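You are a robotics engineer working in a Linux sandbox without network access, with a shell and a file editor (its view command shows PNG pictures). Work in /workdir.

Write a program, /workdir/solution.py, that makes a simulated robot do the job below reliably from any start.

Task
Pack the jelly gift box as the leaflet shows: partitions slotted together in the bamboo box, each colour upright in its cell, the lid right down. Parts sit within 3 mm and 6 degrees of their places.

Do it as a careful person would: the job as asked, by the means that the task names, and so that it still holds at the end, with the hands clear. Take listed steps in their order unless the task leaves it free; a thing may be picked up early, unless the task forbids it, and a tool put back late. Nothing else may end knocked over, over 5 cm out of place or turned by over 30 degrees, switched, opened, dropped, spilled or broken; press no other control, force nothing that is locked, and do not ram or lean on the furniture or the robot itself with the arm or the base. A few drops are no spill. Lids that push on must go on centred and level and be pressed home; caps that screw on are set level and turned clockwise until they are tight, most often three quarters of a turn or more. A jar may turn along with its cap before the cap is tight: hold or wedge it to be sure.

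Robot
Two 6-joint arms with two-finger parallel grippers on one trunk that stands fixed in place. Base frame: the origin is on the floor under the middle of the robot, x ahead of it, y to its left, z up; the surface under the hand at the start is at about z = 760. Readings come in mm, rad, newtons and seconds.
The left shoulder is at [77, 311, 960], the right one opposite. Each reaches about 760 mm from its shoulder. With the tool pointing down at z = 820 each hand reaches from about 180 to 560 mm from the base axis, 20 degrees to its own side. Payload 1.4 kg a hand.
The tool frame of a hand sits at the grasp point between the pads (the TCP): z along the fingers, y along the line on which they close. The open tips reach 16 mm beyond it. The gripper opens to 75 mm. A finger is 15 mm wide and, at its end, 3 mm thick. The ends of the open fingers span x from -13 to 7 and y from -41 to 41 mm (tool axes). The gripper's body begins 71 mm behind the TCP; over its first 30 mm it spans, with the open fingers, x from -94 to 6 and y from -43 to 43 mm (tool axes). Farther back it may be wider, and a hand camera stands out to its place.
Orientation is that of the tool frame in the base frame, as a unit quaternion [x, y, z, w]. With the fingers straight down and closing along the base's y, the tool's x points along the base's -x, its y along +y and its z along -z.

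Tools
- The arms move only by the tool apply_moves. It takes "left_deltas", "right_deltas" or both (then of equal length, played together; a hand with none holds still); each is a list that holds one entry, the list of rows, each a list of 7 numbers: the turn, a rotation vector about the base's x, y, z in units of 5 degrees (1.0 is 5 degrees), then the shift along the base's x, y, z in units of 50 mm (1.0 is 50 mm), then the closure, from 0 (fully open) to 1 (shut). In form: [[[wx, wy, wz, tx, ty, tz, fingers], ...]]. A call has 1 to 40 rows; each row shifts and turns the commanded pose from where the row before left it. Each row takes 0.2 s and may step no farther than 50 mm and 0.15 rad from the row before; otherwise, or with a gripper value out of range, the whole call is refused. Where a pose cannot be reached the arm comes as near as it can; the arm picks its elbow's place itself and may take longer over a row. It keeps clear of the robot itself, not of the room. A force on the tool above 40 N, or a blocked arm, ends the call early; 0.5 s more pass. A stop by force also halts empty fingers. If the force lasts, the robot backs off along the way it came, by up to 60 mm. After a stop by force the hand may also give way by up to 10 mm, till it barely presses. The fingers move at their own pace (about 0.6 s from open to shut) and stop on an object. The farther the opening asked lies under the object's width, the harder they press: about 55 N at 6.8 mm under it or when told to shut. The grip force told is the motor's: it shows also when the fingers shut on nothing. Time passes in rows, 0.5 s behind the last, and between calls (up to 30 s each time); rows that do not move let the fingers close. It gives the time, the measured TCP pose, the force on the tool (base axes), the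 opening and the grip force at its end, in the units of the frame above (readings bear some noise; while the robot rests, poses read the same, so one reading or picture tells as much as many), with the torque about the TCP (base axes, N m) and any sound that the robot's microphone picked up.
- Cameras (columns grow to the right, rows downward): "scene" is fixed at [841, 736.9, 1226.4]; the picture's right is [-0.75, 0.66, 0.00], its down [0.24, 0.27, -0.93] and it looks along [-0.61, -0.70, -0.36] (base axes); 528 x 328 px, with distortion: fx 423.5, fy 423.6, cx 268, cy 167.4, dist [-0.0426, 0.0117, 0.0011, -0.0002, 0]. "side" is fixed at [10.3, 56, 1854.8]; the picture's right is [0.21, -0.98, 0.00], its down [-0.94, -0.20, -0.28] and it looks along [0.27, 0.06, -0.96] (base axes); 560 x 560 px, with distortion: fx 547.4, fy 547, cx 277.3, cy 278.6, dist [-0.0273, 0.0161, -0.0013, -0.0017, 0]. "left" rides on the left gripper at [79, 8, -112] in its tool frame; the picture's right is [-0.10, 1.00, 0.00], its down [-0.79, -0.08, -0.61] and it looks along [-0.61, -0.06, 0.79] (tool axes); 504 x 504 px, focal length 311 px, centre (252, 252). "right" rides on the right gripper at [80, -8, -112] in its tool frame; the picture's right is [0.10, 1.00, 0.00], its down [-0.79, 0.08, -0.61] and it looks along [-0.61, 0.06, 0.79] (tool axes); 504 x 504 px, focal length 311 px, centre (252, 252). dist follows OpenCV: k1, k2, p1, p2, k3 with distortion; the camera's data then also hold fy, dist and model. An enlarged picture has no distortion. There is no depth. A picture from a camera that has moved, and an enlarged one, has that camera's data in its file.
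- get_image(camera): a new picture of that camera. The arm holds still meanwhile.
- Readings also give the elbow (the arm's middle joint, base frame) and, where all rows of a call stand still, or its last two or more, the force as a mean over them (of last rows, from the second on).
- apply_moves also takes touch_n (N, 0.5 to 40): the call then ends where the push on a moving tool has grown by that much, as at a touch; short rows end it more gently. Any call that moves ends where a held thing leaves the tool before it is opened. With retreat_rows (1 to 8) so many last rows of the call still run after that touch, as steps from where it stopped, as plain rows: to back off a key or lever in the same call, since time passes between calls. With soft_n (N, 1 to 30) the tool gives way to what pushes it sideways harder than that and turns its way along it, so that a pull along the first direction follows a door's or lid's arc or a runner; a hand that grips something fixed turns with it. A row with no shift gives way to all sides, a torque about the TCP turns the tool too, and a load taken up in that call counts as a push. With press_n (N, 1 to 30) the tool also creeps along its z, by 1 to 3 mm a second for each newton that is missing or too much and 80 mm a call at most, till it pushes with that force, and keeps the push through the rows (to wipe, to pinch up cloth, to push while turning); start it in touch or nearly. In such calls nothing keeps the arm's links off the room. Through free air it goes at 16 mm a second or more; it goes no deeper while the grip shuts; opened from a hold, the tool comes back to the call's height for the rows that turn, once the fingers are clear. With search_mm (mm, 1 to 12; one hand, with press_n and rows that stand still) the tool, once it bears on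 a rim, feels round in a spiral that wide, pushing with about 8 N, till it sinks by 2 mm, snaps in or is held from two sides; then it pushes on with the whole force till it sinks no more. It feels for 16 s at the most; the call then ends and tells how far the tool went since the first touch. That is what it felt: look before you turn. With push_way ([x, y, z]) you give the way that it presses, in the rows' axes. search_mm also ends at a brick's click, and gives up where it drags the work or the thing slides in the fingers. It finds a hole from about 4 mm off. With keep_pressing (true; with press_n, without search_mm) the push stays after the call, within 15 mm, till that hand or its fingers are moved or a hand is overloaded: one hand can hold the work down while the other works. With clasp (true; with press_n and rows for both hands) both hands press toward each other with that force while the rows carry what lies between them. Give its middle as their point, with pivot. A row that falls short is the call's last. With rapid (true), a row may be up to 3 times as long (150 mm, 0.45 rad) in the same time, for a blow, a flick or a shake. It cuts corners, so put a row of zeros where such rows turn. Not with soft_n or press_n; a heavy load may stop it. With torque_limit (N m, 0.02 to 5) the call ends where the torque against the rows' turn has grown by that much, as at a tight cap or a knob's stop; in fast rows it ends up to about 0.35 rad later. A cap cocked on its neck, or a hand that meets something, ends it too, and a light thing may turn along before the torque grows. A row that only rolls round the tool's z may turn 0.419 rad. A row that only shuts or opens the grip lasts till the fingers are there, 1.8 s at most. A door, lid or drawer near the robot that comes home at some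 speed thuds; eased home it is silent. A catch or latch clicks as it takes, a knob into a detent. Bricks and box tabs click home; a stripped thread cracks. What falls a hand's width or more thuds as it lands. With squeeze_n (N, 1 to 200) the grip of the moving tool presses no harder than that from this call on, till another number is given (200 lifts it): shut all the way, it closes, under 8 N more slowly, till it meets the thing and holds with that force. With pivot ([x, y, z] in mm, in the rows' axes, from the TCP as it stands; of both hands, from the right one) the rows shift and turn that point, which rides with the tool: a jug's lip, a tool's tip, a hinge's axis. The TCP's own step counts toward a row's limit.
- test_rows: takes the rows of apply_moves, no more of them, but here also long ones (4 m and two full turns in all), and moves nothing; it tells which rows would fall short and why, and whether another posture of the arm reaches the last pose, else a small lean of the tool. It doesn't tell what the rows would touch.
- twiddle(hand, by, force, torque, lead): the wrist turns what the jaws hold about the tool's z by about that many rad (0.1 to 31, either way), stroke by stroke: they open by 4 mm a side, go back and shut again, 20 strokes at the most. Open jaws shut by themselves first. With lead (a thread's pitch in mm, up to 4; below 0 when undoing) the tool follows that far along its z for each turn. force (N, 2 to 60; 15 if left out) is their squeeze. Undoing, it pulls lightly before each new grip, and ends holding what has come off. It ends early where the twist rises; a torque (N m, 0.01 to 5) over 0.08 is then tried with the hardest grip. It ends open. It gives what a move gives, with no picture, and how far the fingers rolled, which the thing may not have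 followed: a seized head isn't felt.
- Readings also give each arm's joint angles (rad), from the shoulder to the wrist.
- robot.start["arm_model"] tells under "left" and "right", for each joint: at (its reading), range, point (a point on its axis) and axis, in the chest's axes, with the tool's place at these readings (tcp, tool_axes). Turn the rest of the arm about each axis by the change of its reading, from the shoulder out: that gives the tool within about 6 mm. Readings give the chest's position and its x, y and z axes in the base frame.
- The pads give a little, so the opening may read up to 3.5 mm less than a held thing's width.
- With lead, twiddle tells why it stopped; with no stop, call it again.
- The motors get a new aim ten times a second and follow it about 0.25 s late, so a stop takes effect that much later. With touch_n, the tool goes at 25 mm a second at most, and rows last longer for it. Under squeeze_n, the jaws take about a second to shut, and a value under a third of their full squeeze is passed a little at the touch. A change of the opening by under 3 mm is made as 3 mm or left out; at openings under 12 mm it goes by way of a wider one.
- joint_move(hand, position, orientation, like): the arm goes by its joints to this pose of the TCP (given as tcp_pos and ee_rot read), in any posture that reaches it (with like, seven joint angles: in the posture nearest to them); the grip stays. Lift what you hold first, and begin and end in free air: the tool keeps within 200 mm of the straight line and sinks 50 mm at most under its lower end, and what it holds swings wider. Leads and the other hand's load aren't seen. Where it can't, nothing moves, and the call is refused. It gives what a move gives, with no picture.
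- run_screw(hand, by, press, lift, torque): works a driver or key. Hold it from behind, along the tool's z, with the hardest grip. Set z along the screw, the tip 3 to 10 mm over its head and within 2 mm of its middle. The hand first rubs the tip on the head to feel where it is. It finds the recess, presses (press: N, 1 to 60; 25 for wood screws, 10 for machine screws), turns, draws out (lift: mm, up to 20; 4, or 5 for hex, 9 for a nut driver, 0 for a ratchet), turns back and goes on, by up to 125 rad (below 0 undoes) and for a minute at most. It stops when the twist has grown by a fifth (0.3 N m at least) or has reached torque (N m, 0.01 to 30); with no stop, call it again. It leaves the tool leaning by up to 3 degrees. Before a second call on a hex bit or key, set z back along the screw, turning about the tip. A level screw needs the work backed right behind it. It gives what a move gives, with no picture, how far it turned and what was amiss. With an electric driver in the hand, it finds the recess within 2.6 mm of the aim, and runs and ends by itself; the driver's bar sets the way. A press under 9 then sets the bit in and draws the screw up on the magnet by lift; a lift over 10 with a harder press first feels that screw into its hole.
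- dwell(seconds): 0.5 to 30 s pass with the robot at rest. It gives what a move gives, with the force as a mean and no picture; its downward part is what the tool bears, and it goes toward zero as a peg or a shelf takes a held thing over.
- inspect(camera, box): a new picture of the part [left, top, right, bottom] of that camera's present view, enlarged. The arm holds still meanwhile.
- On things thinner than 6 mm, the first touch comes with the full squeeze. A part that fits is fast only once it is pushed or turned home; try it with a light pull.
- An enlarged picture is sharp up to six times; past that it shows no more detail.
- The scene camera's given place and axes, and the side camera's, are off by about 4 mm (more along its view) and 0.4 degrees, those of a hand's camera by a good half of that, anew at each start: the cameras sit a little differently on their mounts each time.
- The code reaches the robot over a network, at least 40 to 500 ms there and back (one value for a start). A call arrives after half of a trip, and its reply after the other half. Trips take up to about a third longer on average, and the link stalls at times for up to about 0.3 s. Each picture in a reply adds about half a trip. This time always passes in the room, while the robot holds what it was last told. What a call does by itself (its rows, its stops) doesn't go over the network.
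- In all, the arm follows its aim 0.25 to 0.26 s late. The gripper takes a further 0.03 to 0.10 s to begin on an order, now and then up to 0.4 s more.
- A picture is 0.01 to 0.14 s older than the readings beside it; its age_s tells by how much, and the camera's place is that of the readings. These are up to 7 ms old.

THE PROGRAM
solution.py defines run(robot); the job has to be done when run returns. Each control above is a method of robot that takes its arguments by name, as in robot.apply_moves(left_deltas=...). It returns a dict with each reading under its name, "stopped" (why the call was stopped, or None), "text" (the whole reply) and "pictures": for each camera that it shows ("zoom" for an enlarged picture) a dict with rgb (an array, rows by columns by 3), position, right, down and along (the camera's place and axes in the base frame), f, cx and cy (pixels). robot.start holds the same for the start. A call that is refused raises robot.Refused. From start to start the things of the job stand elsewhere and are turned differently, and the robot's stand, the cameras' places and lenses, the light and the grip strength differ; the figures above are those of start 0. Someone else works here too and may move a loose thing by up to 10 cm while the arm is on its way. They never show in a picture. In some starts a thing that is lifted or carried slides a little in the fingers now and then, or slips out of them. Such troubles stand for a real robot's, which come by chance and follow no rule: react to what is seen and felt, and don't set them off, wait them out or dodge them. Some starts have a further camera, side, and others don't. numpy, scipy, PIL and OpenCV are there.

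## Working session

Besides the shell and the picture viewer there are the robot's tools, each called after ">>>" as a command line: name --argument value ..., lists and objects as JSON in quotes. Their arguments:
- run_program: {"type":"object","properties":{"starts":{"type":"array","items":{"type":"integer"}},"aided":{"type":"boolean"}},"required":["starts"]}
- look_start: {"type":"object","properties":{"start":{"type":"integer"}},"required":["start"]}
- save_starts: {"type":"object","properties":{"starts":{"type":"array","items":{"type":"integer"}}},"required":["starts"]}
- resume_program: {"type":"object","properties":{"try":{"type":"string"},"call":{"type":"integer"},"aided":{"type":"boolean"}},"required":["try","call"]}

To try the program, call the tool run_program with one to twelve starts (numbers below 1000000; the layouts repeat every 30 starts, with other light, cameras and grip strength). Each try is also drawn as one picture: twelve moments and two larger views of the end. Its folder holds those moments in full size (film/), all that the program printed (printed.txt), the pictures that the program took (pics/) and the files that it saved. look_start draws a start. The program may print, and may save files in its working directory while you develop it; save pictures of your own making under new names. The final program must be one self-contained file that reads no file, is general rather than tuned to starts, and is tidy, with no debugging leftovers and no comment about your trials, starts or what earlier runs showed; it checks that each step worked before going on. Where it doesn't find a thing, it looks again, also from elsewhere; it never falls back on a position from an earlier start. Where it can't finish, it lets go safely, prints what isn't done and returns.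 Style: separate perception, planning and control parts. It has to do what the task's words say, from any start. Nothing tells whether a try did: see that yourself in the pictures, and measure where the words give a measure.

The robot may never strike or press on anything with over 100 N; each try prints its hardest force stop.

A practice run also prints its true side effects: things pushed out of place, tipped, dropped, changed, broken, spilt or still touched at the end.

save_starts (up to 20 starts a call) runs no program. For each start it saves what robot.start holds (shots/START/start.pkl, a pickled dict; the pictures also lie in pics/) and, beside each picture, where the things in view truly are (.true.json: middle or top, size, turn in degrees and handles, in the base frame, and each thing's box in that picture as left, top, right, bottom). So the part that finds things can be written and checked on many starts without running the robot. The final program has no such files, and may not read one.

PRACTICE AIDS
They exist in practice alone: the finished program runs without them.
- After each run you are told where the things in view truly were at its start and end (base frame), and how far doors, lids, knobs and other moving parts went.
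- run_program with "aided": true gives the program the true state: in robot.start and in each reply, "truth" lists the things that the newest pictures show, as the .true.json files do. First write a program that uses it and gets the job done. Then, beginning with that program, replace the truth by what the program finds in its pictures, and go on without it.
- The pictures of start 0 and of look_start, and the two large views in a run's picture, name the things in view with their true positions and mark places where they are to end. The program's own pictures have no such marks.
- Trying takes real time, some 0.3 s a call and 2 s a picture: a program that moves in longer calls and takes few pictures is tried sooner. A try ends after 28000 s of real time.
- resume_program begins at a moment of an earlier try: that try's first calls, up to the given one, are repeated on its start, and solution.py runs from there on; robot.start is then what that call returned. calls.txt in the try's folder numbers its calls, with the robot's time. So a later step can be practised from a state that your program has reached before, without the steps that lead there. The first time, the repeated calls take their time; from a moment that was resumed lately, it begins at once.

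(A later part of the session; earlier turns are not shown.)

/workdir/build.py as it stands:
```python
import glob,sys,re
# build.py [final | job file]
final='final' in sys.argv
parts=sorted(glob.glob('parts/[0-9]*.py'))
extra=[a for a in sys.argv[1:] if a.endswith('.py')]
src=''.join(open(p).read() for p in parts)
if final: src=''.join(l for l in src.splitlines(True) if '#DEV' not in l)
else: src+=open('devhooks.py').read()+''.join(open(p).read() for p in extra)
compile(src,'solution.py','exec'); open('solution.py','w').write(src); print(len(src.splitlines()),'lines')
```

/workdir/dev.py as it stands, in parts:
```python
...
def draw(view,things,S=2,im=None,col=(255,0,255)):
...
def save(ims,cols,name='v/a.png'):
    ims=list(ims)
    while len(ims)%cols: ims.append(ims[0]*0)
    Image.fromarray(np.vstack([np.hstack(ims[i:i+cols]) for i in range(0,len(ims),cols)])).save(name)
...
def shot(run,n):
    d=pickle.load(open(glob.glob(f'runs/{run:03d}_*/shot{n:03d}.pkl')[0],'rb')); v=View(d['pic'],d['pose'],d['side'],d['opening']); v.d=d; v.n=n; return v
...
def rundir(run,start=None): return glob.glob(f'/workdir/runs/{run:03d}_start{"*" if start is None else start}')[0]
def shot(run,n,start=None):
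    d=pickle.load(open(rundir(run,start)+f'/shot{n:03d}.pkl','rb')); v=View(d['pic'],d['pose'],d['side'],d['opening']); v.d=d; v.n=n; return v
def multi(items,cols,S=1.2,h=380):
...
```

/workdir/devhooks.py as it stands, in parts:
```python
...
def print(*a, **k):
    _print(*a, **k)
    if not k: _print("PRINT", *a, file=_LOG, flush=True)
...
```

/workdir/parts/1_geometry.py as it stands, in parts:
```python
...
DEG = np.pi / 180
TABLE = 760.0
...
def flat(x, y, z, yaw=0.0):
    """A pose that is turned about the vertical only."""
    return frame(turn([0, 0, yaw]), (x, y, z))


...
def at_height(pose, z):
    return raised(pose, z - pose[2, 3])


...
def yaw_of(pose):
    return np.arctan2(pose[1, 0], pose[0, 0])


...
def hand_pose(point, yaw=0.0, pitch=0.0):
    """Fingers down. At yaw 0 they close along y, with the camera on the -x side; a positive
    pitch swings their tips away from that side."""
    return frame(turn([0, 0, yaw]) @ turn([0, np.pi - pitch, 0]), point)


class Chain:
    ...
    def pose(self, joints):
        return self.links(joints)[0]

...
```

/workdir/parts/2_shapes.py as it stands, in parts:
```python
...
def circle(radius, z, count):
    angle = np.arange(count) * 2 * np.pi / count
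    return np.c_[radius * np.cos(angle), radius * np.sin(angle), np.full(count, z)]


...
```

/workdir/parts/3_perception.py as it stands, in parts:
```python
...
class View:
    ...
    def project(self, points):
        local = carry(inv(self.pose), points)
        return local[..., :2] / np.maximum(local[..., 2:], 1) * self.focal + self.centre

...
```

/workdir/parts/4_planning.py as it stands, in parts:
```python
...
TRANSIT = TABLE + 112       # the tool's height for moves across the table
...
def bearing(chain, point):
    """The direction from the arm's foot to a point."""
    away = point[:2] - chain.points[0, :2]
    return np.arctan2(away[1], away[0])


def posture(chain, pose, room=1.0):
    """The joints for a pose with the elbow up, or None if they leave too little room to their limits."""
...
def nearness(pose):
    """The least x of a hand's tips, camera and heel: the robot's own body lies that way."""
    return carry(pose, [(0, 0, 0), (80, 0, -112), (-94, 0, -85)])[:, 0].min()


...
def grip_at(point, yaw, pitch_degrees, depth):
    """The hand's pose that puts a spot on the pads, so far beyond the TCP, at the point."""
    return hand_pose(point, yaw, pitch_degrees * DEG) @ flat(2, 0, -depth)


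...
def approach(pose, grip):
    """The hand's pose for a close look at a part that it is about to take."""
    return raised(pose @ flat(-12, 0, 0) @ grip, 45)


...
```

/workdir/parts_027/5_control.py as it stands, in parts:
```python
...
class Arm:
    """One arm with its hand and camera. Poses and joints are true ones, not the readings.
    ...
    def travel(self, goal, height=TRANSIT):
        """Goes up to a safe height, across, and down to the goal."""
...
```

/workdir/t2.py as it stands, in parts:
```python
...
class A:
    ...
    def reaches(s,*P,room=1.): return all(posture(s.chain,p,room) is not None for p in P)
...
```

```bash
cd /workdir && python rep.py 29 | cut -c1-900; grep -n "board shift" runs/029_start2/log.txt; awk '/===== green cup 0/{c++} c>=1' runs/029_start11/log.txt | head -40 | cut -c1-140
```

```text
start2 173 pics cal66:1.11 |lon [board shift 12 [ 9.8 -0.4  0. ] [-5.4 -0.5  3.3]] [board shift 24 [19.8 -0.7  0.1] [-6.9 -1.8  3. ]] [board shift 36 [29.1 -1.5  0.2] [-8.   0.   3.6]] [board shift 48 [26.9 -1.2  0.4] [-7.   0.   2.1]] 0.2/1.1 |sho 0.3/1.0 |sho 0.2/1.0 |sho 0.1/0.3 |red 164.1/0.1 |red1 1.1/0.1 |pur 1.3/0.0 |gre 1.6/0.1 |ora 1.0/0.1 |ora [SHORT [ -8.1  16.2 -45.6   0.   -0.1  -0.3]] <left arm fell short> |ora1 [SHORT [ -9.9  16.6 -48.2   0.   -0.1  -0.3]] <left arm fell short> |ora2 1.1/0.2 |gre 1.4/0.2 |pur <purple cup is not where it was> |pur1 <purple cup is not where it was> |pur2 <purple cup is not where it was> |pur3 <purple cup is not where it was> |pur4 <purple cup is not where it was> |pur5 0.6/0.2 |red <red cup is not where it was> |red1 <red cup is not where it was> |red2 <red cup is not where it was> |red3 <red cup is not where it was> |red4 <red cup is not wh
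     moved: #017 clear lid [17.  2.  0.]; #017 partition board [17.  1.  0.]
start10 135 pics cal66:0.89 [box pinched 6.5] cal66:0.92 |lon 0.1/1.2 |sho 0.5/1.2 |sho 0.1/0.4 |sho 0.1/0.2 |red 0.9/0.1 |pur 0.9/0.1 |gre 1.0/0.1 |ora 1.0/0.1 |ora 0.4/0.1 |gre 0.6/0.1 |pur (slid [-2.1  0.  -0.  -0.  -0.1  0. ]) 1.0/0.2 |red 0.9/0.2 |red 0.9/0.1 |pur 0.9/0.1 |gre 1.1/0.1 |ora 1.0/0.0 |ora 0.2/0.1 |gre 0.6/0.1 |pur 1.0/0.2 |red 0.9/0.2 |lid 1.4/1.8
     moved: #015 bamboo box [-114.   11.    0.]
start11 90 pics cal66:1.23 [box pinched 6.6] cal66:1.61 |lon 0.1/0.7 |sho 0.2/0.7 |sho 0.1/0.5 |sho 0.0/0.2 |red 0.4/0.2 |pur (slid [ 2.3  0.7  1.2  0.2 -1.7 -0. ]) (slid [-2.2 -0.3 -0.  -0.   0.3 -0. ]) 1.3/0.2 |gre <green cup is not where it was> |gre1 <green cup is not where it was> |gre2 <green cup is not where it was> |gre3 <green cup is not where it was> |gre4 <green cup is not where it was> |gre5 <green cup is not where it was> |gre6 <green cup is not where it was> |gre7 <green cup is not where it was> <Stopped: green cup could not be packed>
     moved: #015 bamboo box [-48.  -2.   0.]
start14 153 pics cal66:0.98 [box pinched 6.5] cal66:1.09 |lon 0.2/1.0 |sho 0.2/0.4 |sho 0.1/0.3 |sho 0.1/0.5 |red 1.0/0.1 |pur (slid [ 2.1 -0.   0.   0.   0.1  0. ]) (slid [-2.2  0.3 -0.   0.   0.2  0. ]) 1.5/0.1 |gre 1.5/0.1 |ora 1.3/0.2 |ora 1.6/0.2 |gre (slid [ 2.9  0.   1.6  0.1 -3.3 -0. ]) 1.0/0.2 |pur (slid [-2.1  0.  -0.  -0.   0.3 -0. ]) 0.5/0.1 |red 0.3/0.2 |red 1.0/0.2 |pur 1.3/0.1 |gre 1.5/0.1 |ora 1.4/0.2 |ora 1.7/0.2 |gre 0.9/0.2 |pur 0.5/0.1 |red 0.3/0.1 |lid 1.2/0.6
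     moved: #014 clear lid [-32.  18.   0.]; #015 bamboo box [-115.   -6.    0.]
start16 120 pics cal66:0.79 [box pinched 6.3] cal66:1.08 |lon 0.0/0.7 |sho 0.2/0.8 |sho 0.1/0.3 |sho 0.0/0.1 |red 0.8/0.2 |pur 0.7/0.2 |gre 117.0/0.0 |gre1 0.7/0.1 |ora (slid [ 2.1 -0.   1.8  0.1 -0.4 -0. ]) 0.2/0.1 |ora <orange cup is not where it was> |ora1 (slid [ 0.8  0.   1.2 -0.  -3.   0. ]) <orange cup is not seen in hand> |ora2 <orange cup is not seen in hand> |ora3 <seat of orange cup is out of reach> |ora4 <seat of orange cup is out of reach> |ora5 <seat of orange cup is out of reach> |ora6 <seat of orange cup is out of reach> |ora7 <seat of orange cup is out of reach> <Stopped: orange cup could not be packed>
     moved: #015 bamboo box [-51.   8.   0.]
start18 150 pics cal66:0.85 [box pinched 6.5] cal66:1.15 |lon 0.0/1.0 |sho 0.1/0.9 |sho 0.1/0.3 |sho 0.1/0.5 |red 1.1/0.2 |pur (slid [-3.3  0.2 -0.   0.  -0.2  0. ]) 0.3/0.1 |gre 1.7/0.1 |ora 0.3/0.1 |ora 1.6/0.1 |gre 0.9/0.2 |pur (slid [-2.1 -0.1 -0.  -0.   0.1 -0. ]) 0.4/0.2 |red 1.2/0.2 |red 1.3/0.1 |pur 0.4/0.2 |gre 1.6/0.1 |ora 0.4/0.0 |ora 1.5/0.1 |gre 0.8/0.1 |pur 0.5/0.2 |red 1.1/0.2 |lid 0.9/0.6
     moved: #015 bamboo box [-154.  -11.    0.]
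34:board shift 12 [ 9.8 -0.4  0. ] [-5.4 -0.5  3.3]
35:board shift 24 [19.8 -0.7  0.1] [-6.9 -1.8  3. ]
36:board shift 36 [29.1 -1.5  0.2] [-8.   0.   3.6]
37:board shift 48 [26.9 -1.2  0.4] [-7.   0.   2.1]
===== green cup 0
    #72 CUP [282.4 102.  762.1   0.    0.    0. ] 1.00 60 err [-14.6  -1.   -1.9] yaw 80.0 tilt 0 
    #72 CUP [342.3 165.1 761.8   0.    0.1   0. ] 1.00 60 err [-13.7  -0.9  -2.2] yaw -179.0 tilt 0 
    #72 CUP [408.8 191.7 761.3  -0.    0.1  -0. ] 1.00 60 err [-13.2  -2.3  -2.7] yaw 165.0 tilt 0 
    #72 CUP [374.9  46.5 762.5   0.1   0.1   0. ] 0.95 57 err [-16.   -1.5  -1.5] yaw 125.0 tilt 0 
    #72 CUP [359.3 111.  763.3   0.   -0.   -0. ] 0.65 39 err [-14.7  -1.   -0.7] yaw 85.0 tilt 0 
    #72 CUP [278.5 160.  763.8  -0.    0.   -0. ] 1.00 26 err [-13.5   0.   -0.2] yaw -75.0 tilt 0 
    #73 CUP [344.5 162.7 761.5   0.    0.1  58.7] 0.10 6 err [-38.5   8.6  -2.5] yaw -178.0 tilt 0 
    #73 SHINY_CUP [343.  164.9 761.9   0.    0.1  58.7] 0.05 3 err [-40.   10.9  -2.1] yaw -178.0 tilt 0 
PRINT Trying again: the green cup is not where it was
===== green cup 1
    #74 CUP [277.4 158.7 762.3  -0.    0.   -0. ] 1.00 60 err [-14.6  -1.3  -1.7] yaw -75.0 tilt 0 
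    #74 CUP [281.2 100.9 761.7  -0.    0.   -0. ] 1.00 60 err [-15.8  -2.   -2.3] yaw 80.0 tilt 0 
    #74 CUP [358.2 109.3 761.3  -0.    0.1  -0. ] 1.00 60 err [-15.8  -2.7  -2.7] yaw 85.0 tilt 0 
    #74 CUP [368.  150.9 761.7  -0.    0.1  -0. ] 1.00 60 err [-15.   -3.1  -2.3] yaw -178.0 tilt 0 
    #74 CUP [422.3 124.9 761.7  -0.    0.1  -0. ] 1.00 60 err [-16.6  -4.   -2.3] yaw -155.0 tilt 0 
    #74 CUP [405.7 189.5 763.8  -0.    0.   -0. ] 1.00 34 err [-16.3  -4.5  -0.2] yaw 165.0 tilt 0 
    #75 CUP [366.3 150.1 760.9  -0.    0.1  55.7] 0.10 6 err [-16.6  -3.9  -3.1] yaw -178.0 tilt 0 
    #75 SHINY_CUP [368.3 152.1 762.3  -0.    0.1  55.7] 0.22 13 err [-14.6  -1.8  -1.7] yaw -178.0 tilt 0 
PRINT Trying again: the green cup is not where it was
===== green cup 2
    #76 CUP [359.3 111.6 761.    0.1   0.1   0. ] 1.00 60 err [-14.7  -0.5  -3. ] yaw 85.0 tilt 0 
    #76 CUP [408.5 192.6 760.9   0.    0.1   0. ] 1.00 60 err [-13.5  -1.5  -3.1] yaw 165.0 tilt 0 
    #76 CUP [375.1  47.1 761.4   0.1   0.1   0. ] 1.00 60 err [-15.9  -0.9  -2.6] yaw 125.0 tilt 0 
    #76 CUP [369.3 153.2 760.9   0.1   0.    0. ] 1.00 60 err [-13.7  -0.8  -3.1] yaw -178.0 tilt 0 
    #76 CUP [282.1 103.2 762.4   0.1   0.    0. ] 0.72 43 err [-14.9   0.2  -1.6] yaw 80.0 tilt 0 
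    #77 CUP [374.4 150.5 761.4   0.1   0.1  55.7] 0.20 12 err [-8.6 -3.5 -2.6] yaw -178.0 tilt 0 
    #77 SHINY_CUP [370.5 152.3 760.9   0.1   0.1  55.7] 0.18 11 err [-12.5  -1.7  -3.1] yaw -178.0 tilt 0 
PRINT Trying again: the green cup is not where it was
===== green cup 3
    #78 CUP [278.8 159.2 762.7   0.    0.    0. ] 1.00 60 err [-13.2  -0.8  -1.3] yaw -75.0 tilt 0 
    #78 CUP [359.8 110.2 761.8   0.1   0.1   0. ] 1.00 60 err [-14.2  -1.9  -2.2] yaw 85.0 tilt 0 
    #78 CUP [409.1 191.  761.    0.    0.1   0. ] 1.00 60 err [-12.8  -3.   -3. ] yaw 165.0 tilt 0 
    #78 CUP [282.6 101.3 762.3   0.1   0.    0. ] 1.00 60 err [-14.4  -1.7  -1.7] yaw 80.0 tilt 0 
    #78 CUP [375.3  45.7 762.3   0.1   0.    0. ] 1.00 53 err [-15.7  -2.4  -1.7] yaw 125.0 tilt 0 
    #78 CUP [369.5 151.9 763.1  -0.   -0.    0. ] 0.67 40 err [-13.5  -2.1  -0.9] yaw -178.0 tilt 0 
    #79 CUP [280.3 158.1 763.1   0.    0.1   0. ] 0.98 59 err [-11.7  -1.9  -0.9] yaw -75.0 tilt 0 
    #79 CUP [360.6 109.7 762.8   0.1   0.1   0. ] 1.00 60 err [-13.4  -2.4  -1.2] yaw 85.0 tilt 0 
    #79 CUP [370.9 151.2 762.7   0.    0.1   0. ] 1.00 60 err [-12.   -2.8  -1.3] yaw -178.0 tilt 0 
    #79 CUP [409.8 190.8 763.    0.1   0.1   0. ] 1.00 60 err [-12.2  -3.2  -1. ] yaw 165.0 tilt 0 
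```

```bash
cd /workdir && awk '/===== orange cup 0/{c++} c>=2' runs/029_start16/log.txt | head -60 | cut -c1-140; echo; awk '/===== red cup 0/{c++} c>=2' runs/029_start2/log.txt | head -20 | cut -c1-140; grep -B8 "^SHORT" runs/029_start2/log.txt | cut -c1-140
```

```text
===== orange cup 0
    #105 CUP [311.5 116.3 761.9   0.    0.    0. ] 1.00 60 err [ 1.5  1.3 -2.1] yaw -59.0 tilt 0 
    #105 CUP [454.1 162.1 762.2   0.    0.1   0. ] 1.00 60 err [ 2.1  1.1 -1.8] yaw 141.0 tilt 0 
    #105 CUP [377.5 106.5 763.5   0.   -0.   -0. ] 0.65 39 err [ 1.5  1.5 -0.5] yaw 61.0 tilt 0 
    #105 CUP [321.4 182.6 763.8  -0.   -0.    0. ] 1.00 28 err [ 1.4  1.6 -0.2] yaw -99.0 tilt 0 
    #106 CUP [311.4 116.4 762.2  -0.    0.   -0. ] 1.00 60 err [ 1.4  1.4 -1.8] yaw -59.0 tilt 0 
    #106 CUP [321.7 182.6 763.1   0.    0.    0. ] 1.00 60 err [ 1.7  1.6 -0.9] yaw -99.0 tilt 0 
    #106 CUP [377.4 106.  762.6  -0.    0.   -0. ] 1.00 60 err [ 1.4  1.  -1.4] yaw 61.0 tilt 0 
    #106 CUP [442.8  95.6 763.1   0.    0.    0. ] 1.00 60 err [ 0.9  0.6 -0.9] yaw -179.0 tilt 0 
    #106 CUP [453.6 161.6 763.   -0.    0.   -0. ] 1.00 60 err [ 1.6  0.6 -1. ] yaw 141.0 tilt 0 
    #107 CUP [373.7 160.7 761.2   0.1   0.1   0. ] 1.00 60 err [ 0.7 -0.4 -2.8] yaw -98.0 tilt 0 
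    #107 CUP [310.2 114.7 760.9   0.2   0.1   0. ] 1.00 60 err [ 0.2 -0.4 -3.1] yaw -59.0 tilt 0 
    #107 CUP [321.7 182.6 763.1   0.    0.  -24.1] 0.00 0 err [-51.3  21.6  -0.9] yaw -98.0 tilt 0 
    #107 SHINY_CUP [320.8 181.4 763.    0.    0.  -24.1] 0.07 4 err [-52.2  20.4  -1. ] yaw -98.0 tilt 0 
PRINT Trying again: the orange cup is not where it was
===== orange cup 1
    #108 CUP [311.1 116.5 761.9  -0.    0.1  -0. ] 1.00 60 err [ 1.1  1.5 -2.1] yaw -59.0 tilt 0 
    #108 CUP [376.9 106.1 762.3  -0.    0.1  -0. ] 1.00 60 err [ 0.9  1.1 -1.7] yaw 61.0 tilt 0 
    #108 CUP [452.8 161.6 762.9  -0.    0.1  -0. ] 1.00 60 err [ 0.8  0.6 -1.1] yaw 141.0 tilt 0 
    #108 CUP [442.3  95.7 762.8  -0.    0.   -0. ] 1.00 50 err [ 0.3  0.7 -1.2] yaw -179.0 tilt 0 
    #108 CUP [374.1 161.6 763.3  -0.    0.   -0. ] 1.00 60 err [ 1.2  0.6 -0.7] yaw -98.0 tilt 0 
    #109 CUP [310.2 114.9 761.    0.2   0.1   0. ] 1.00 60 err [ 0.2 -0.1 -3. ] yaw -59.0 tilt 0 
    #109 CUP [373.9 160.8 761.1   0.1   0.1   0. ] 0.95 57 err [ 0.9 -0.2 -2.9] yaw -98.0 tilt 0 
    #109 CUP [441.4  96.  761.6   0.1   0.1   0. ] 0.98 59 err [-0.6  1.  -2.4] yaw -179.0 tilt 0 
    #109 CUP [376.6 105.  760.8   0.1   0.1   0. ] 1.00 49 err [ 0.6 -0.1 -3.2] yaw 61.0 tilt 0 
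    #109 CUP [374.2 160.6 760.8   0.    0.  -23.8] 0.97 58 err [ 1.2 -0.4 -3.2] yaw -98.0 tilt 0 
stroke 2.0 [ 1.2 -1.6  1.3  0.3 -1.3 -8.3]
stroke 0.4 [ 0.3  0.2  0.4  0.5 -3.5 -2.1]
at grip [0.9 0.4 0.2] lean 0
gripped 33.0 [1.2 0.3 0.8]
    #110 CUP [376.6 157.7 792.2   0.2  -0.3 -23.6] 1.00 37 err [ 2.5 -1.4 -2.8] yaw -99.0 tilt 1 
held moved [ 0.5 -0.9  0.   0.1 -0.1 -0. ]
    #111 CUP [ 432.2 -118.6  818.    -0.1    0.2  -48.9] 0.89 34 err [ 2.2 -2.6 -1. ] yaw -124.0 tilt 1 
held moved [ 0.1 -0.3  0.   0.  -0.1 -0. ]
    #111 BOX [ 402.5 -142.2  759.6   -0.1    0.3  -93.7] 0.95 263 err [ 1.6 -1.2  0.1] yaw -94.0 tilt 0 
line up 14.4 [ 1.7  0.8 53.6  0.1 -0.1 -0.4]
stroke 1.1 [-0.6 -0.9 -0.2  2.1  1.5 -0.3]
stroke 1.6 [-1.4  0.4  1.2  1.   4.6  1.7]
stroke 1.9 [ 1.6 -0.  -1.   3.7 -3.2  3.5]
stroke 1.8 [-0.4 -1.5  1.2 -0.3  2.3 -7.2]
    #112 CUP [ 430.5 -116.4  769.5    0.2    0.2  -48.2] 0.68 26 err [ 1.6 -2.4 -1.5] yaw -123.0 tilt 1 
held moved [ 0. -0. -0.  0. -0. -0.]
    #112 BOX [ 402.3 -142.4  759.3   -0.     0.   -93.7] 0.89 257 err [ 1.3 -1.4 -0.2] yaw -94.0 tilt 0 
line up 1.9 [-0.9  1.6  5.3  0.   0.3  0.3]
stroke 0.6 [ 0.3 -0.   1.4 -1.5 -3.6 -2.5]
    #113 CUP [ 429.6 -118.1  769.     0.2    0.1  -48.4] 0.74 28 err [ 1.7 -3.2 -1. ] yaw -123.0 tilt 1 
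held moved [ 0.  0.  0.  0. -0. -0.]
    #113 BOX [ 402.3 -142.5  759.1   -0.     0.   -93.6] 0.89 261 err [ 1.3 -1.4 -0.4] yaw -94.0 tilt 0 
line up 0.4 [-0.2 -0.2  4.9  0.1  0.2  0.1]
lowered [-0.5  1.1 -3.4  4.9  3.4 -3.4] [ 3.3 -2.2  3.4]
    #114 BOX [ 402.1 -142.4  759.    -0.     0.1  -93.6] 0.88 260 err [ 1.1 -1.4 -0.5] yaw -94.0 tilt 0 
    #114 CUP [ 430.4 -119.5  764.    -0.3   -0.3  -48.4] 0.58 22 err [ 1.3 -2.4 -1. ] yaw -123.0 tilt 0 
    #114 CUP [ 431.3 -120.5  765.2   -2.5   -2.2  -48.4] 0.69 25 err [ 1.5 -2.7  0.1] yaw -123.0 tilt 0 
held moved [ 0.8  0.   1.2 -0.  -3.   0. ]
standing [ 2.8 -0.4  1.2  0.  -3.4  0.1]
    #115 CUP [ 429.6 -118.6  769.5   -2.    -1.8  -48.4] 0.68 25 err [ 2.  -2.9  1.4] yaw -123.0 tilt 1 
held moved [-0. -0. -0. -0.  0. -0.]
    #115 BOX [ 402.5 -142.5  760.1   -0.1    0.   -93.7] 0.90 268 err [ 1.5 -1.5  0.6] yaw -94.0 tilt 0 
line up 1.0 [-0.1 -0.7  4.4  0.1 -2.6  0.1]
lowered [-1.1  2.2 -4.3 10.6 10.3  0.3] [-5.   5.9  0.1]

===== red cup 0
    #146 CUP [273.  149.3 763.    0.    0.    0. ] 1.00 60 err [-12.    4.3  -1. ] yaw 63.0 tilt 0 
    #147 CUP [273.2 148.3 762.8  -0.    0.   -0. ] 1.00 60 err [-11.8   3.3  -1.2] yaw 63.0 tilt 0 
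    #147 CUP [197.8  90.6 763.8  -0.    0.   -0. ] 1.00 29 err [-13.2   4.6  -0.2] yaw -17.0 tilt 0 
    #148 CUP [273.2 149.6 762.7   0.   -0.   -0. ] 1.00 60 err [-11.8   4.6  -1.3] yaw 63.0 tilt 0 
    #148 CUP [197.9  92.1 763.6   0.    0.    0. ] 0.72 43 err [-13.1   6.1  -0.4] yaw -17.0 tilt 0 
    #149 CUP [198.8  88.8 764.4   0.    0.   -6.4] 0.37 22 err [-12.2   2.8   0.4] yaw -17.0 tilt 0 
    #149 SHINY_CUP [193.9  91.7 761.8   0.   -0.   -6.4] 0.07 4 err [-17.1   5.7  -2.2] yaw -17.0 tilt 0 
PRINT Trying again: the red cup is not where it was
===== red cup 1
    #150 CUP [272.1 148.  762.5  -0.    0.   -0. ] 1.00 60 err [-12.9   3.   -1.5] yaw 63.0 tilt 0 
    #150 CUP [196.7  90.4 763.6   0.    0.    0. ] 1.00 33 err [-14.3   4.4  -0.4] yaw -17.0 tilt 0 
    #151 CUP [273.4 149.7 762.8   0.    0.    0. ] 1.00 60 err [-11.6   4.6  -1.2] yaw 63.0 tilt 0 
    #151 CUP [198.1  92.1 763.6   0.    0.    0. ] 0.70 42 err [-12.9   6.1  -0.4] yaw -17.0 tilt 0 
    #152 CUP [199.1  88.9 764.4   0.    0.   -6.4] 0.35 21 err [-11.9   2.8   0.4] yaw -17.0 tilt 0 
    #152 SHINY_CUP [195.   91.9 762.2   0.   -0.   -6.4] 0.05 3 err [-16.    5.9  -1.8] yaw -17.0 tilt 0 
PRINT Trying again: the red cup is not where it was
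===== red cup 2
    #153 CUP [273.1 149.5 762.7   0.    0.    0. ] 1.00 60 err [-11.9   4.5  -1.3] yaw 63.0 tilt 0 
    #154 CUP [273.8 148.5 763.1   0.    0.    0. ] 1.00 60 err [-11.2   3.5  -0.9] yaw 63.0 tilt 0 
===== orange cup 0
    #98 CUP [272.8 149.9 763.1   0.    0.    0. ] 1.00 60 err [-12.2   4.9  -0.9] yaw 63.0 tilt 0 
    #98 CUP [206.2 158.7 764.1   0.   -0.   -0. ] 1.00 32 err [-12.8   5.7   0.1] yaw -57.0 tilt 0 
    #99 CUP [215.5 223.4 763.4  -0.    0.   -0. ] 1.00 60 err [-11.5   4.4  -0.6] yaw -97.0 tilt 0 
    #99 CUP [273.2 147.9 762.7  -0.    0.   -0. ] 1.00 60 err [-11.8   2.9  -1.3] yaw 63.0 tilt 0 
    #99 CUP [206.7 156.8 763.2  -0.    0.   -0. ] 1.00 60 err [-12.3   3.8  -0.8] yaw -57.0 tilt 0 
    #99 CUP [339.6 139.1 762.6   0.    0.1   0. ] 1.00 60 err [-12.4   2.1  -1.4] yaw -177.0 tilt 0 
    #99 CUP [197.7  90.2 763.9   0.    0.    0. ] 1.00 27 err [-13.3   4.2  -0.1] yaw -17.0 tilt 0 
SHORT [ -8.1  16.2 -45.6   0.   -0.1  -0.3]
PRINT Trying again: the left arm fell short
===== orange cup 1
    #100 CUP [214.9 224.  763.3  -0.    0.   -0. ] 1.00 60 err [-12.1   5.   -0.7] yaw -97.0 tilt 0 
    #100 CUP [272.5 148.5 762.4  -0.    0.1  -0. ] 1.00 60 err [-12.4   3.5  -1.6] yaw 63.0 tilt 0 
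    #100 CUP [206.  157.5 763.   -0.    0.   -0. ] 1.00 60 err [-13.    4.5  -1. ] yaw -57.0 tilt 0 
    #100 CUP [338.8 139.6 762.3   0.    0.1   0. ] 1.00 60 err [-13.2   2.6  -1.7] yaw -177.0 tilt 0 
    #100 CUP [197.   91.  763.9   0.    0.    0. ] 1.00 24 err [-14.    5.   -0.1] yaw -17.0 tilt 0 
SHORT [ -9.9  16.6 -48.2   0.   -0.1  -0.3]
```

```bash
cd /workdir && python - <<'E'
from dev import *
multi([(29,11,75),(29,2,149),(29,2,148),(29,16,114),(29,16,116),(29,16,117)],3,1.25)
for a in [(29,11,75),(29,2,149),(29,2,148),(29,16,114)]:
    v=shot(a[0],a[2],a[1]); T=v.d['tool']; print(a,v.d['side'],T[:3,3],'pitch',np.degrees(np.arccos(-T[2,2])),'yaw',np.degrees(yaw_of(T)),'cam',v.pose[:3,3])
E
awk '/===== orange cup 0/{c++} c>=2' runs/029_start16/log.txt | sed -n 61,85p | cut -c1-140
```

```text
(29, 11, 75) right [357.17 138.02 846.26] pitch 19.590118327440376 yaw -124.58796006608418 cam [298.42  39.65 925.94]
(29, 2, 149) left [180.    95.73 849.26] pitch 14.709771406022323 yaw 173.65685269160718 cam [ 74.68 115.32 937.77]
(29, 2, 148) left [345.64 160.87 975.79] pitch 4.865190845484493 yaw 133.55423588532963 cam [ 290.15  232.5  1081.15]
(29, 16, 114) left [ 427.16 -114.09  804.27] pitch 25.12746875297616 yaw 131.68535695211486 cam [352.48 -20.47 871.7 ]
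    #116 BOX [ 402.2 -142.3  759.2   -0.1    0.1  -93.8] 0.94 276 err [ 1.3 -1.3 -0.3] yaw -94.0 tilt 0 
    #116 CUP [ 433.1 -122.6  764.1   -0.5   -0.5  -48.6] 0.45 17 err [ 2.9 -4.5 -1.9] yaw -124.0 tilt 3 
    #116 CUP [ 432.3 -121.4  763.2    1.7    1.2  -48.6] 0.61 23 err [ 2.7 -3.9 -2.8] yaw -124.0 tilt 3 
    #116 SHINY_CUP [ 432.1 -120.5  764.1   -0.6   -0.6  -48.6] 0.45 14 err [ 1.9 -2.3 -1.9] yaw -124.0 tilt 3 
    #116 SHINY_CUP [ 433.3 -123.4  767.4   -1.7   -1.6  -48.6] 0.71 22 err [ 2.8 -4.8  1.4] yaw -124.0 tilt 3 
PRINT Trying again: the orange cup is not seen in the hand
===== orange cup 2
    #117 CUP [ 431.3 -120.9  819.     0.1    0.2  -48.7] 0.45 17 err [ 3.4 -3.9 -1. ] yaw -124.0 tilt 3 
    #117 CUP [ 430.8 -120.   820.4   -0.5   -0.4  -48.7] 0.59 22 err [ 2.6 -2.9  0.4] yaw -124.0 tilt 3 
    #117 SHINY_CUP [ 430.2 -119.2  819.    -0.     0.1  -48.7] 0.32 10 err [ 2.2 -2.2 -1. ] yaw -124.0 tilt 3 
    #117 SHINY_CUP [ 433.2 -122.9  824.7    0.5    0.6  -48.7] 0.37 11 err [ 5.4 -6.1  4.7] yaw -124.0 tilt 3 
held moved [ 0.  0.  0.  0.  0. -0.]
    #117 BOX [ 402.7 -142.2  759.5   -0.1    0.3  -93.7] 0.95 266 err [ 1.7 -1.2 -0. ] yaw -94.0 tilt 0 
line up 14.7 [ 0.8 -1.4 54.8  0.2 -0.1 -0.3]
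stroke 1.5 [-0.6 -1.4  1.8  3.3  0.5 -0.1]
stroke 2.1 [ 1.  -1.   3.6 -7.5 -2.9  1. ]
stroke 0.8 [ 0.4  0.1 -1.6  2.2 -3.6 -4.1]
    #118 CUP [ 431.1 -120.3  771.9   -0.1    0.5  -48.2] 0.53 20 err [ 3.2 -4.2 -1.1] yaw -123.0 tilt 3 
    #118 CUP [ 430.5 -119.5  773.1   -0.5    0.1  -48.2] 0.66 25 err [ 2.6 -3.3  0.1] yaw -123.0 tilt 3 
held moved [ 1.1 -0.   1.2  0.  -0.5 -0. ]
    #118 BOX [ 402.4 -142.6  759.3   -0.1    0.   -93.7] 0.94 274 err [ 1.4 -1.6 -0.2] yaw -94.0 tilt 0 
line up 1.6 [ 1.3 -0.4  8.8 -0.3 -0.3  0.2]
stroke 1.3 [-0.4 -1.1  1.3 -0.5  0.9 -0.8]
stroke 1.3 [-1.   0.4 -2.4 -5.5  1.5  3.1]
stroke 2.1 [ 0.1  1.7 -1.4  7.8  3.5 -2.1]
```

View /workdir/v/a.png

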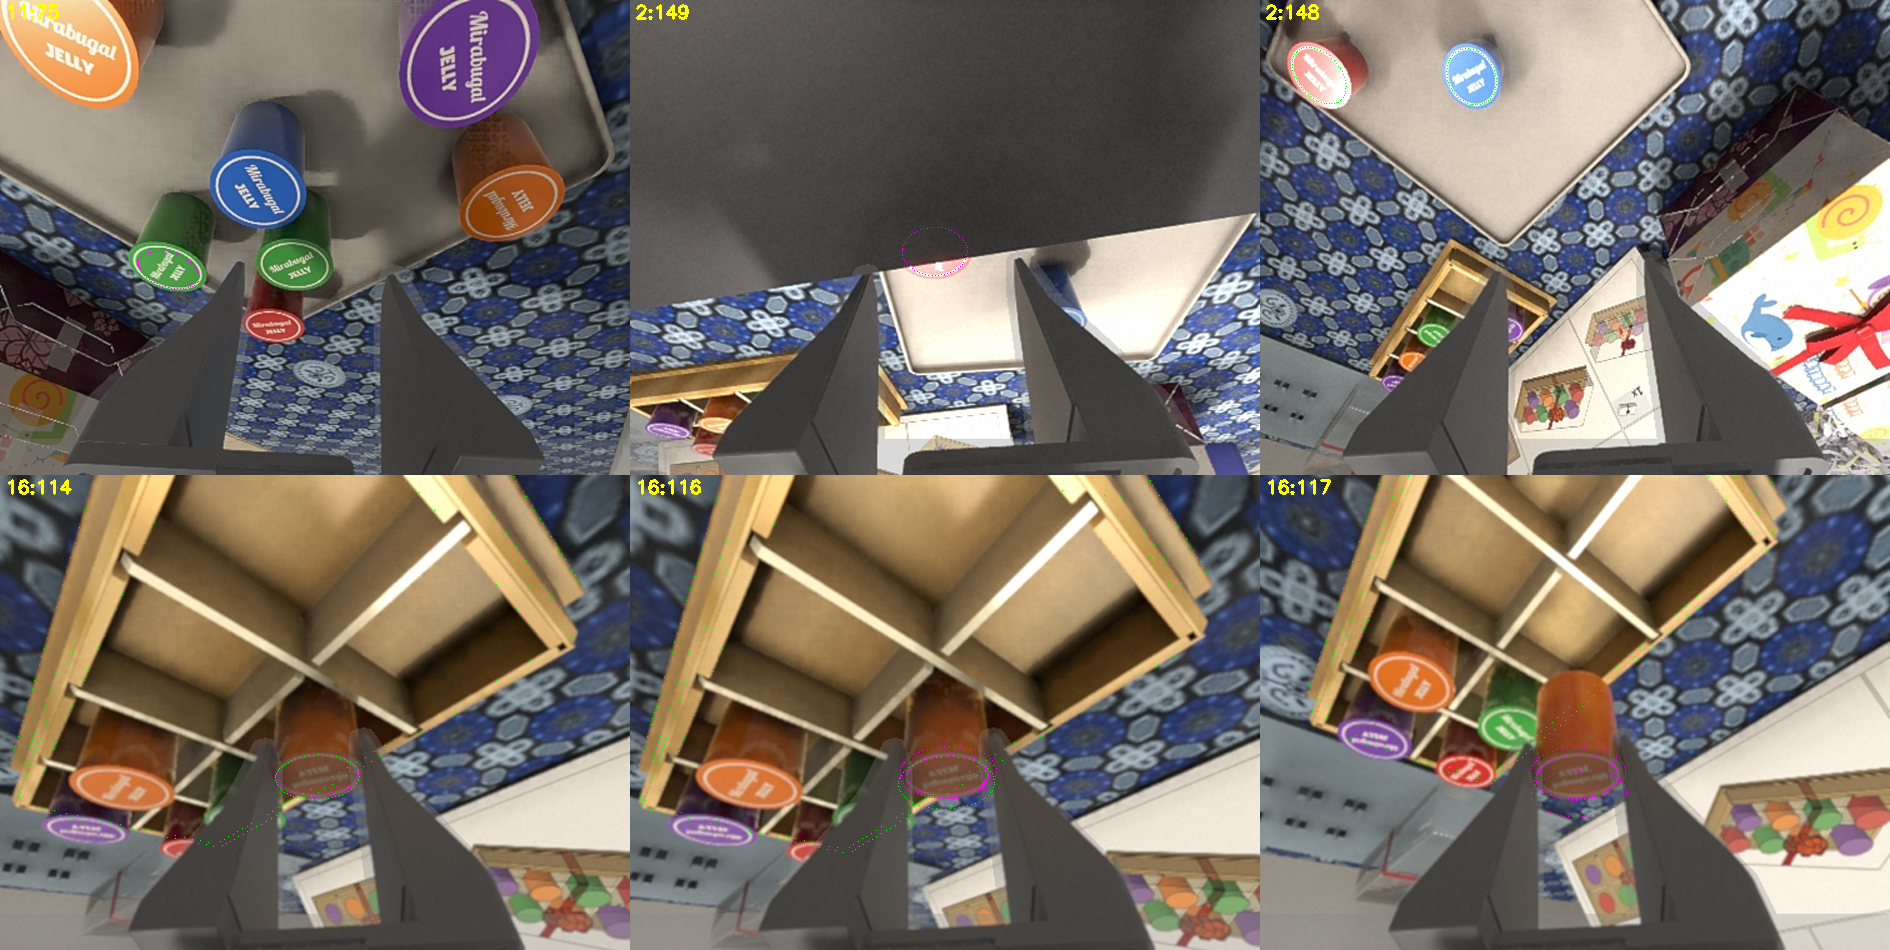

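View /workdir/runs/029_start2/film.png

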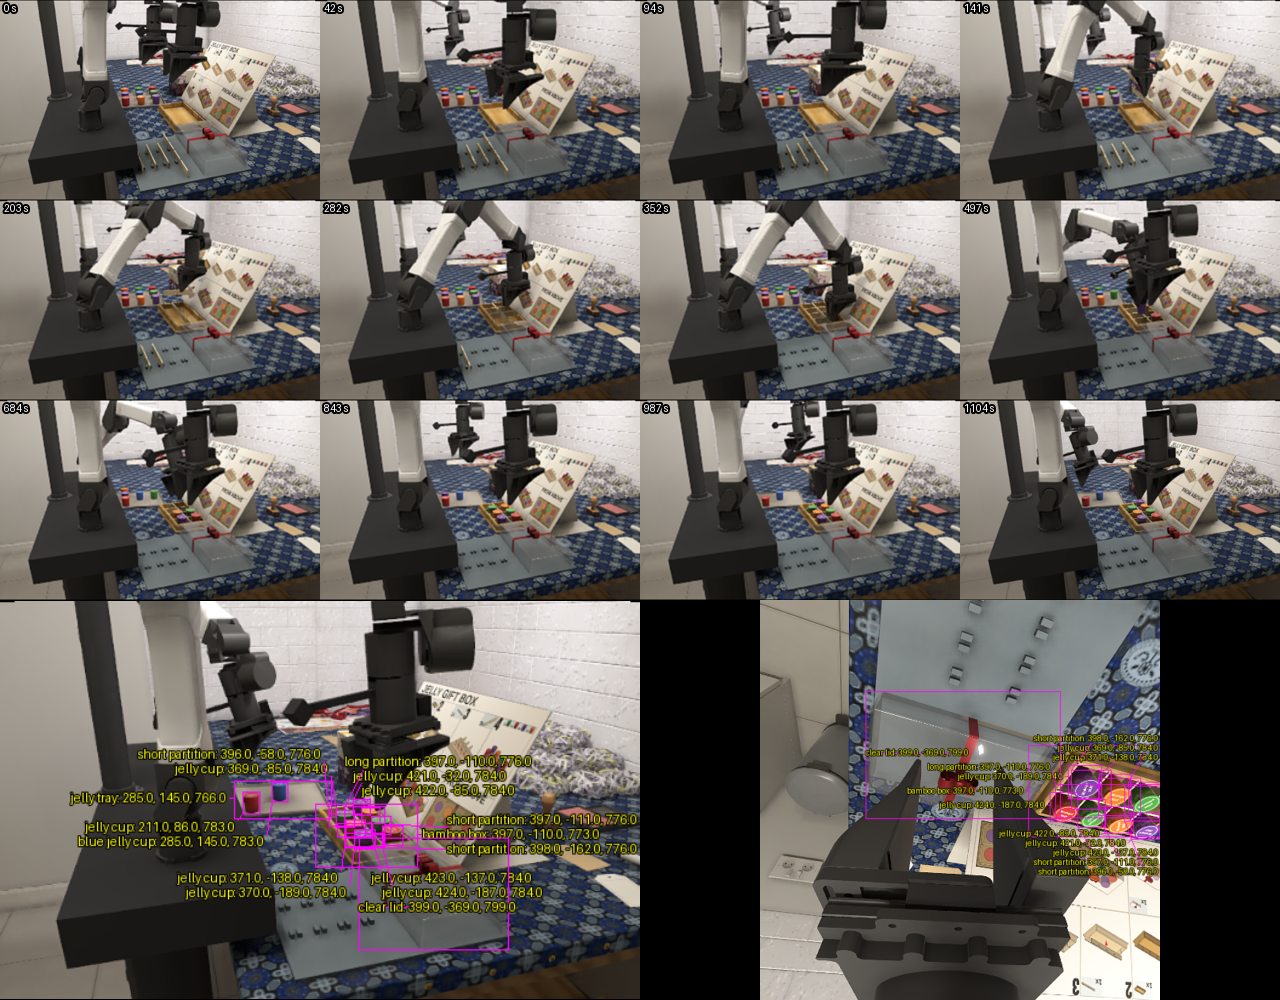

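```bash
cd /workdir && cat > e1.py <<'E'

def run(robot):
    for side, sw in (("left", (-100, -80, -60, -40, -20, 0, 20, 40, 60, 80, 100)), ("right", (-60,-30,0,30,60))):
        arm = Arm(robot, side)
        arm.travel(hand_pose((340, 300 * (1 if side == "left" else -1), TABLE + 190), 0, 5 * DEG))
        for x, y in ((205, 86), (190, 86), (210, 153), (215, 219), (195, 219), (215, 300)):
            cup = flat(x, y, 762)
            out = []
            for pitch in (0, 8, 15, 25):
                g = grip_at((0, 0, 36), 0, pitch, 7)
                s = ''
                for swing in sw:
                    o = cup @ flat(0, 0, 0, bearing(arm.chain, cup[:3, 3]) + swing * DEG)
                    a = approach(o, g); P = [at_height(a, TRANSIT), a, o @ g, at_height(o @ g, TRANSIT)]
                    s += '.' if any(posture(arm.chain, p) is None for p in P) else 'x' if not arm.reaches(*P) else 'O' if nearness(a) > 135 else 'o'
                out.append('%d:%s' % (pitch, s))
            print(side, x, y, ' '.join(out))
E
python build.py e1.py
```

```text
1514 lines
```

>>> run_program --starts '[2]' --aided true

```text
start 2: the program ran to its end; ended at 63 s after 251 calls; force stops 0; side effects: none; picture: runs/030_start2/film.png
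truly, at the start (base frame, mm): bamboo box middle [394.0, -111.0, 773.0], turned -90.0 degrees; jelly cup middle [227.0, 219.0, 783.0], turned -97.0 degrees; jelly cup middle [219.0, 153.0, 783.0], turned -57.0 degrees; jelly cup middle [211.0, 86.0, 783.0], turned -17.0 degrees; jelly cup middle [293.0, 212.0, 783.0], turned 23.0 degrees; jelly cup middle [278.0, 79.0, 783.0], turned 103.0 degrees; jelly cup middle [360.0, 204.0, 783.0], turned 143.0 degrees; jelly cup middle [352.0, 137.0, 783.0], turned -177.0 degrees; jelly cup middle [344.0, 71.0, 783.0], turned -137.0 degrees; long partition middle [278.0, -370.0, 777.0], turned -90.0 degrees; short partition middle [176.0, -370.0, 777.0], turned -90.0 degrees; short partition middle [210.0, -370.0, 777.0], turned -90.0 degrees; short partition middle [244.0, -370.0, 777.0], turned -90.0 degrees; clear lid middle [383.0, -370.0, 799.0], turned -90.0 degrees; blue jelly cup middle [285.0, 145.0, 783.0], turned 63.0 degrees; partition board middle [305.0, -370.0, 767.0], turned -90.0 degrees
truly, at the end (base frame, mm): bamboo box middle [394.0, -111.0, 773.0], turned -90.0 degrees; jelly cup middle [227.0, 219.0, 783.0], turned -97.0 degrees; jelly cup middle [219.0, 153.0, 783.0], turned -57.0 degrees; jelly cup middle [211.0, 86.0, 783.0], turned -17.0 degrees; jelly cup middle [293.0, 212.0, 783.0], turned 23.0 degrees; jelly cup middle [278.0, 79.0, 783.0], turned 103.0 degrees; jelly cup middle [360.0, 204.0, 783.0], turned 143.0 degrees; jelly cup middle [352.0, 137.0, 783.0], turned -177.0 degrees; jelly cup middle [344.0, 71.0, 783.0], turned -137.0 degrees; long partition middle [278.0, -370.0, 777.0], turned -90.0 degrees; short partition middle [176.0, -370.0, 777.0], turned -90.0 degrees; short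 partition middle [210.0, -370.0, 777.0], turned -90.0 degrees; short partition middle [244.0, -370.0, 777.0], turned -90.0 degrees; clear lid middle [383.0, -370.0, 799.0], turned -90.0 degrees; partition board middle [305.0, -370.0, 767.0], turned -90.0 degrees; blue jelly cup middle [285.0, 145.0, 783.0], turned 63.0 degrees
left 205 86 0:....xxxooxx 8:....xxxooxx 15:....xxxxoxx 25:....xxxxxxx
left 190 86 0:....xxxxxxx 8:....xxxxxxx 15:....xxxxxxx 25:....xxxxxxx
left 210 153 0:...xxxoooxx 8:...xxxoooxx 15:...xxxxooxx 25:...xxxxoxx.
left 215 219 0:..xxxxxoOxx 8:..xxxxxoxxx 15:..xxxxxoxxx 25:..xxxxxxxx.
left 195 219 0:...xxxxxxxx 8:...xxxxxxxx 15:...xxxxxxxx 25:..xxx.xxxx.
left 215 300 0:.xxOoxxOxx. 8:.xxxxxxxxx. 15:.xxxxxxxxx. 25:.xxx...xxx.
right 205 86 0:oxxxx 8:oxxxx 15:oxxxx 25:xxxxx
right 190 86 0:xxxxx 8:xxxxx 15:xxxxx 25:xxxxx
right 210 153 0:o...O 8:ooOOO 15:oxxxO 25:xxxxx
right 215 219 0:..... 8:..... 15:..... 25:.oxO.
right 195 219 0:..... 8:..... 15:..... 25:.oOO.
right 215 300 0:..... 8:..... 15:..... 25:.....
```

```bash
cd /workdir && cat > t4.py <<'E'
from dev import *
items=[]
for S in (2,):
  for f in sorted(glob.glob(rundir(29,S)+'/shot*.pkl')):
    n=int(f[-7:-4]); v=shot(29,n,S)
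    u=v.project(np.array([150,v.pose[1,3],860.]))
    if v.pose[0,3]<175 and 20<u[0]<480 and 15<u[1]<300: items.append((n,v)); 
seen=[];ims=[]
for n,v in items:
    if all(norm(v.pose[:3,3]-w)>25 for w in seen):
        seen.append(v.pose[:3,3]); print(n,v.d['side'],v.pose[:3,3])
        im=draw(v,[],1)
        for (x,z,c) in((150,860,(255,0,0)),(140,870,(0,255,0)),(160,849,(0,0,255))):
            P=np.c_[np.full(60,x),v.pose[1,3]+np.linspace(-90,90,60),np.full(60,z)]
            for u in v.project(P): cv2.circle(im,(int(u[0]),int(u[1])),1,c,-1)
        ims.append(im[:330])
save(ims[:6],3)
E
python t4.py
```

```text
104 left [ 93.43 234.13 938.11]
125 left [ 91.29 205.4  939.22]
149 left [ 74.68 115.32 937.77]
```

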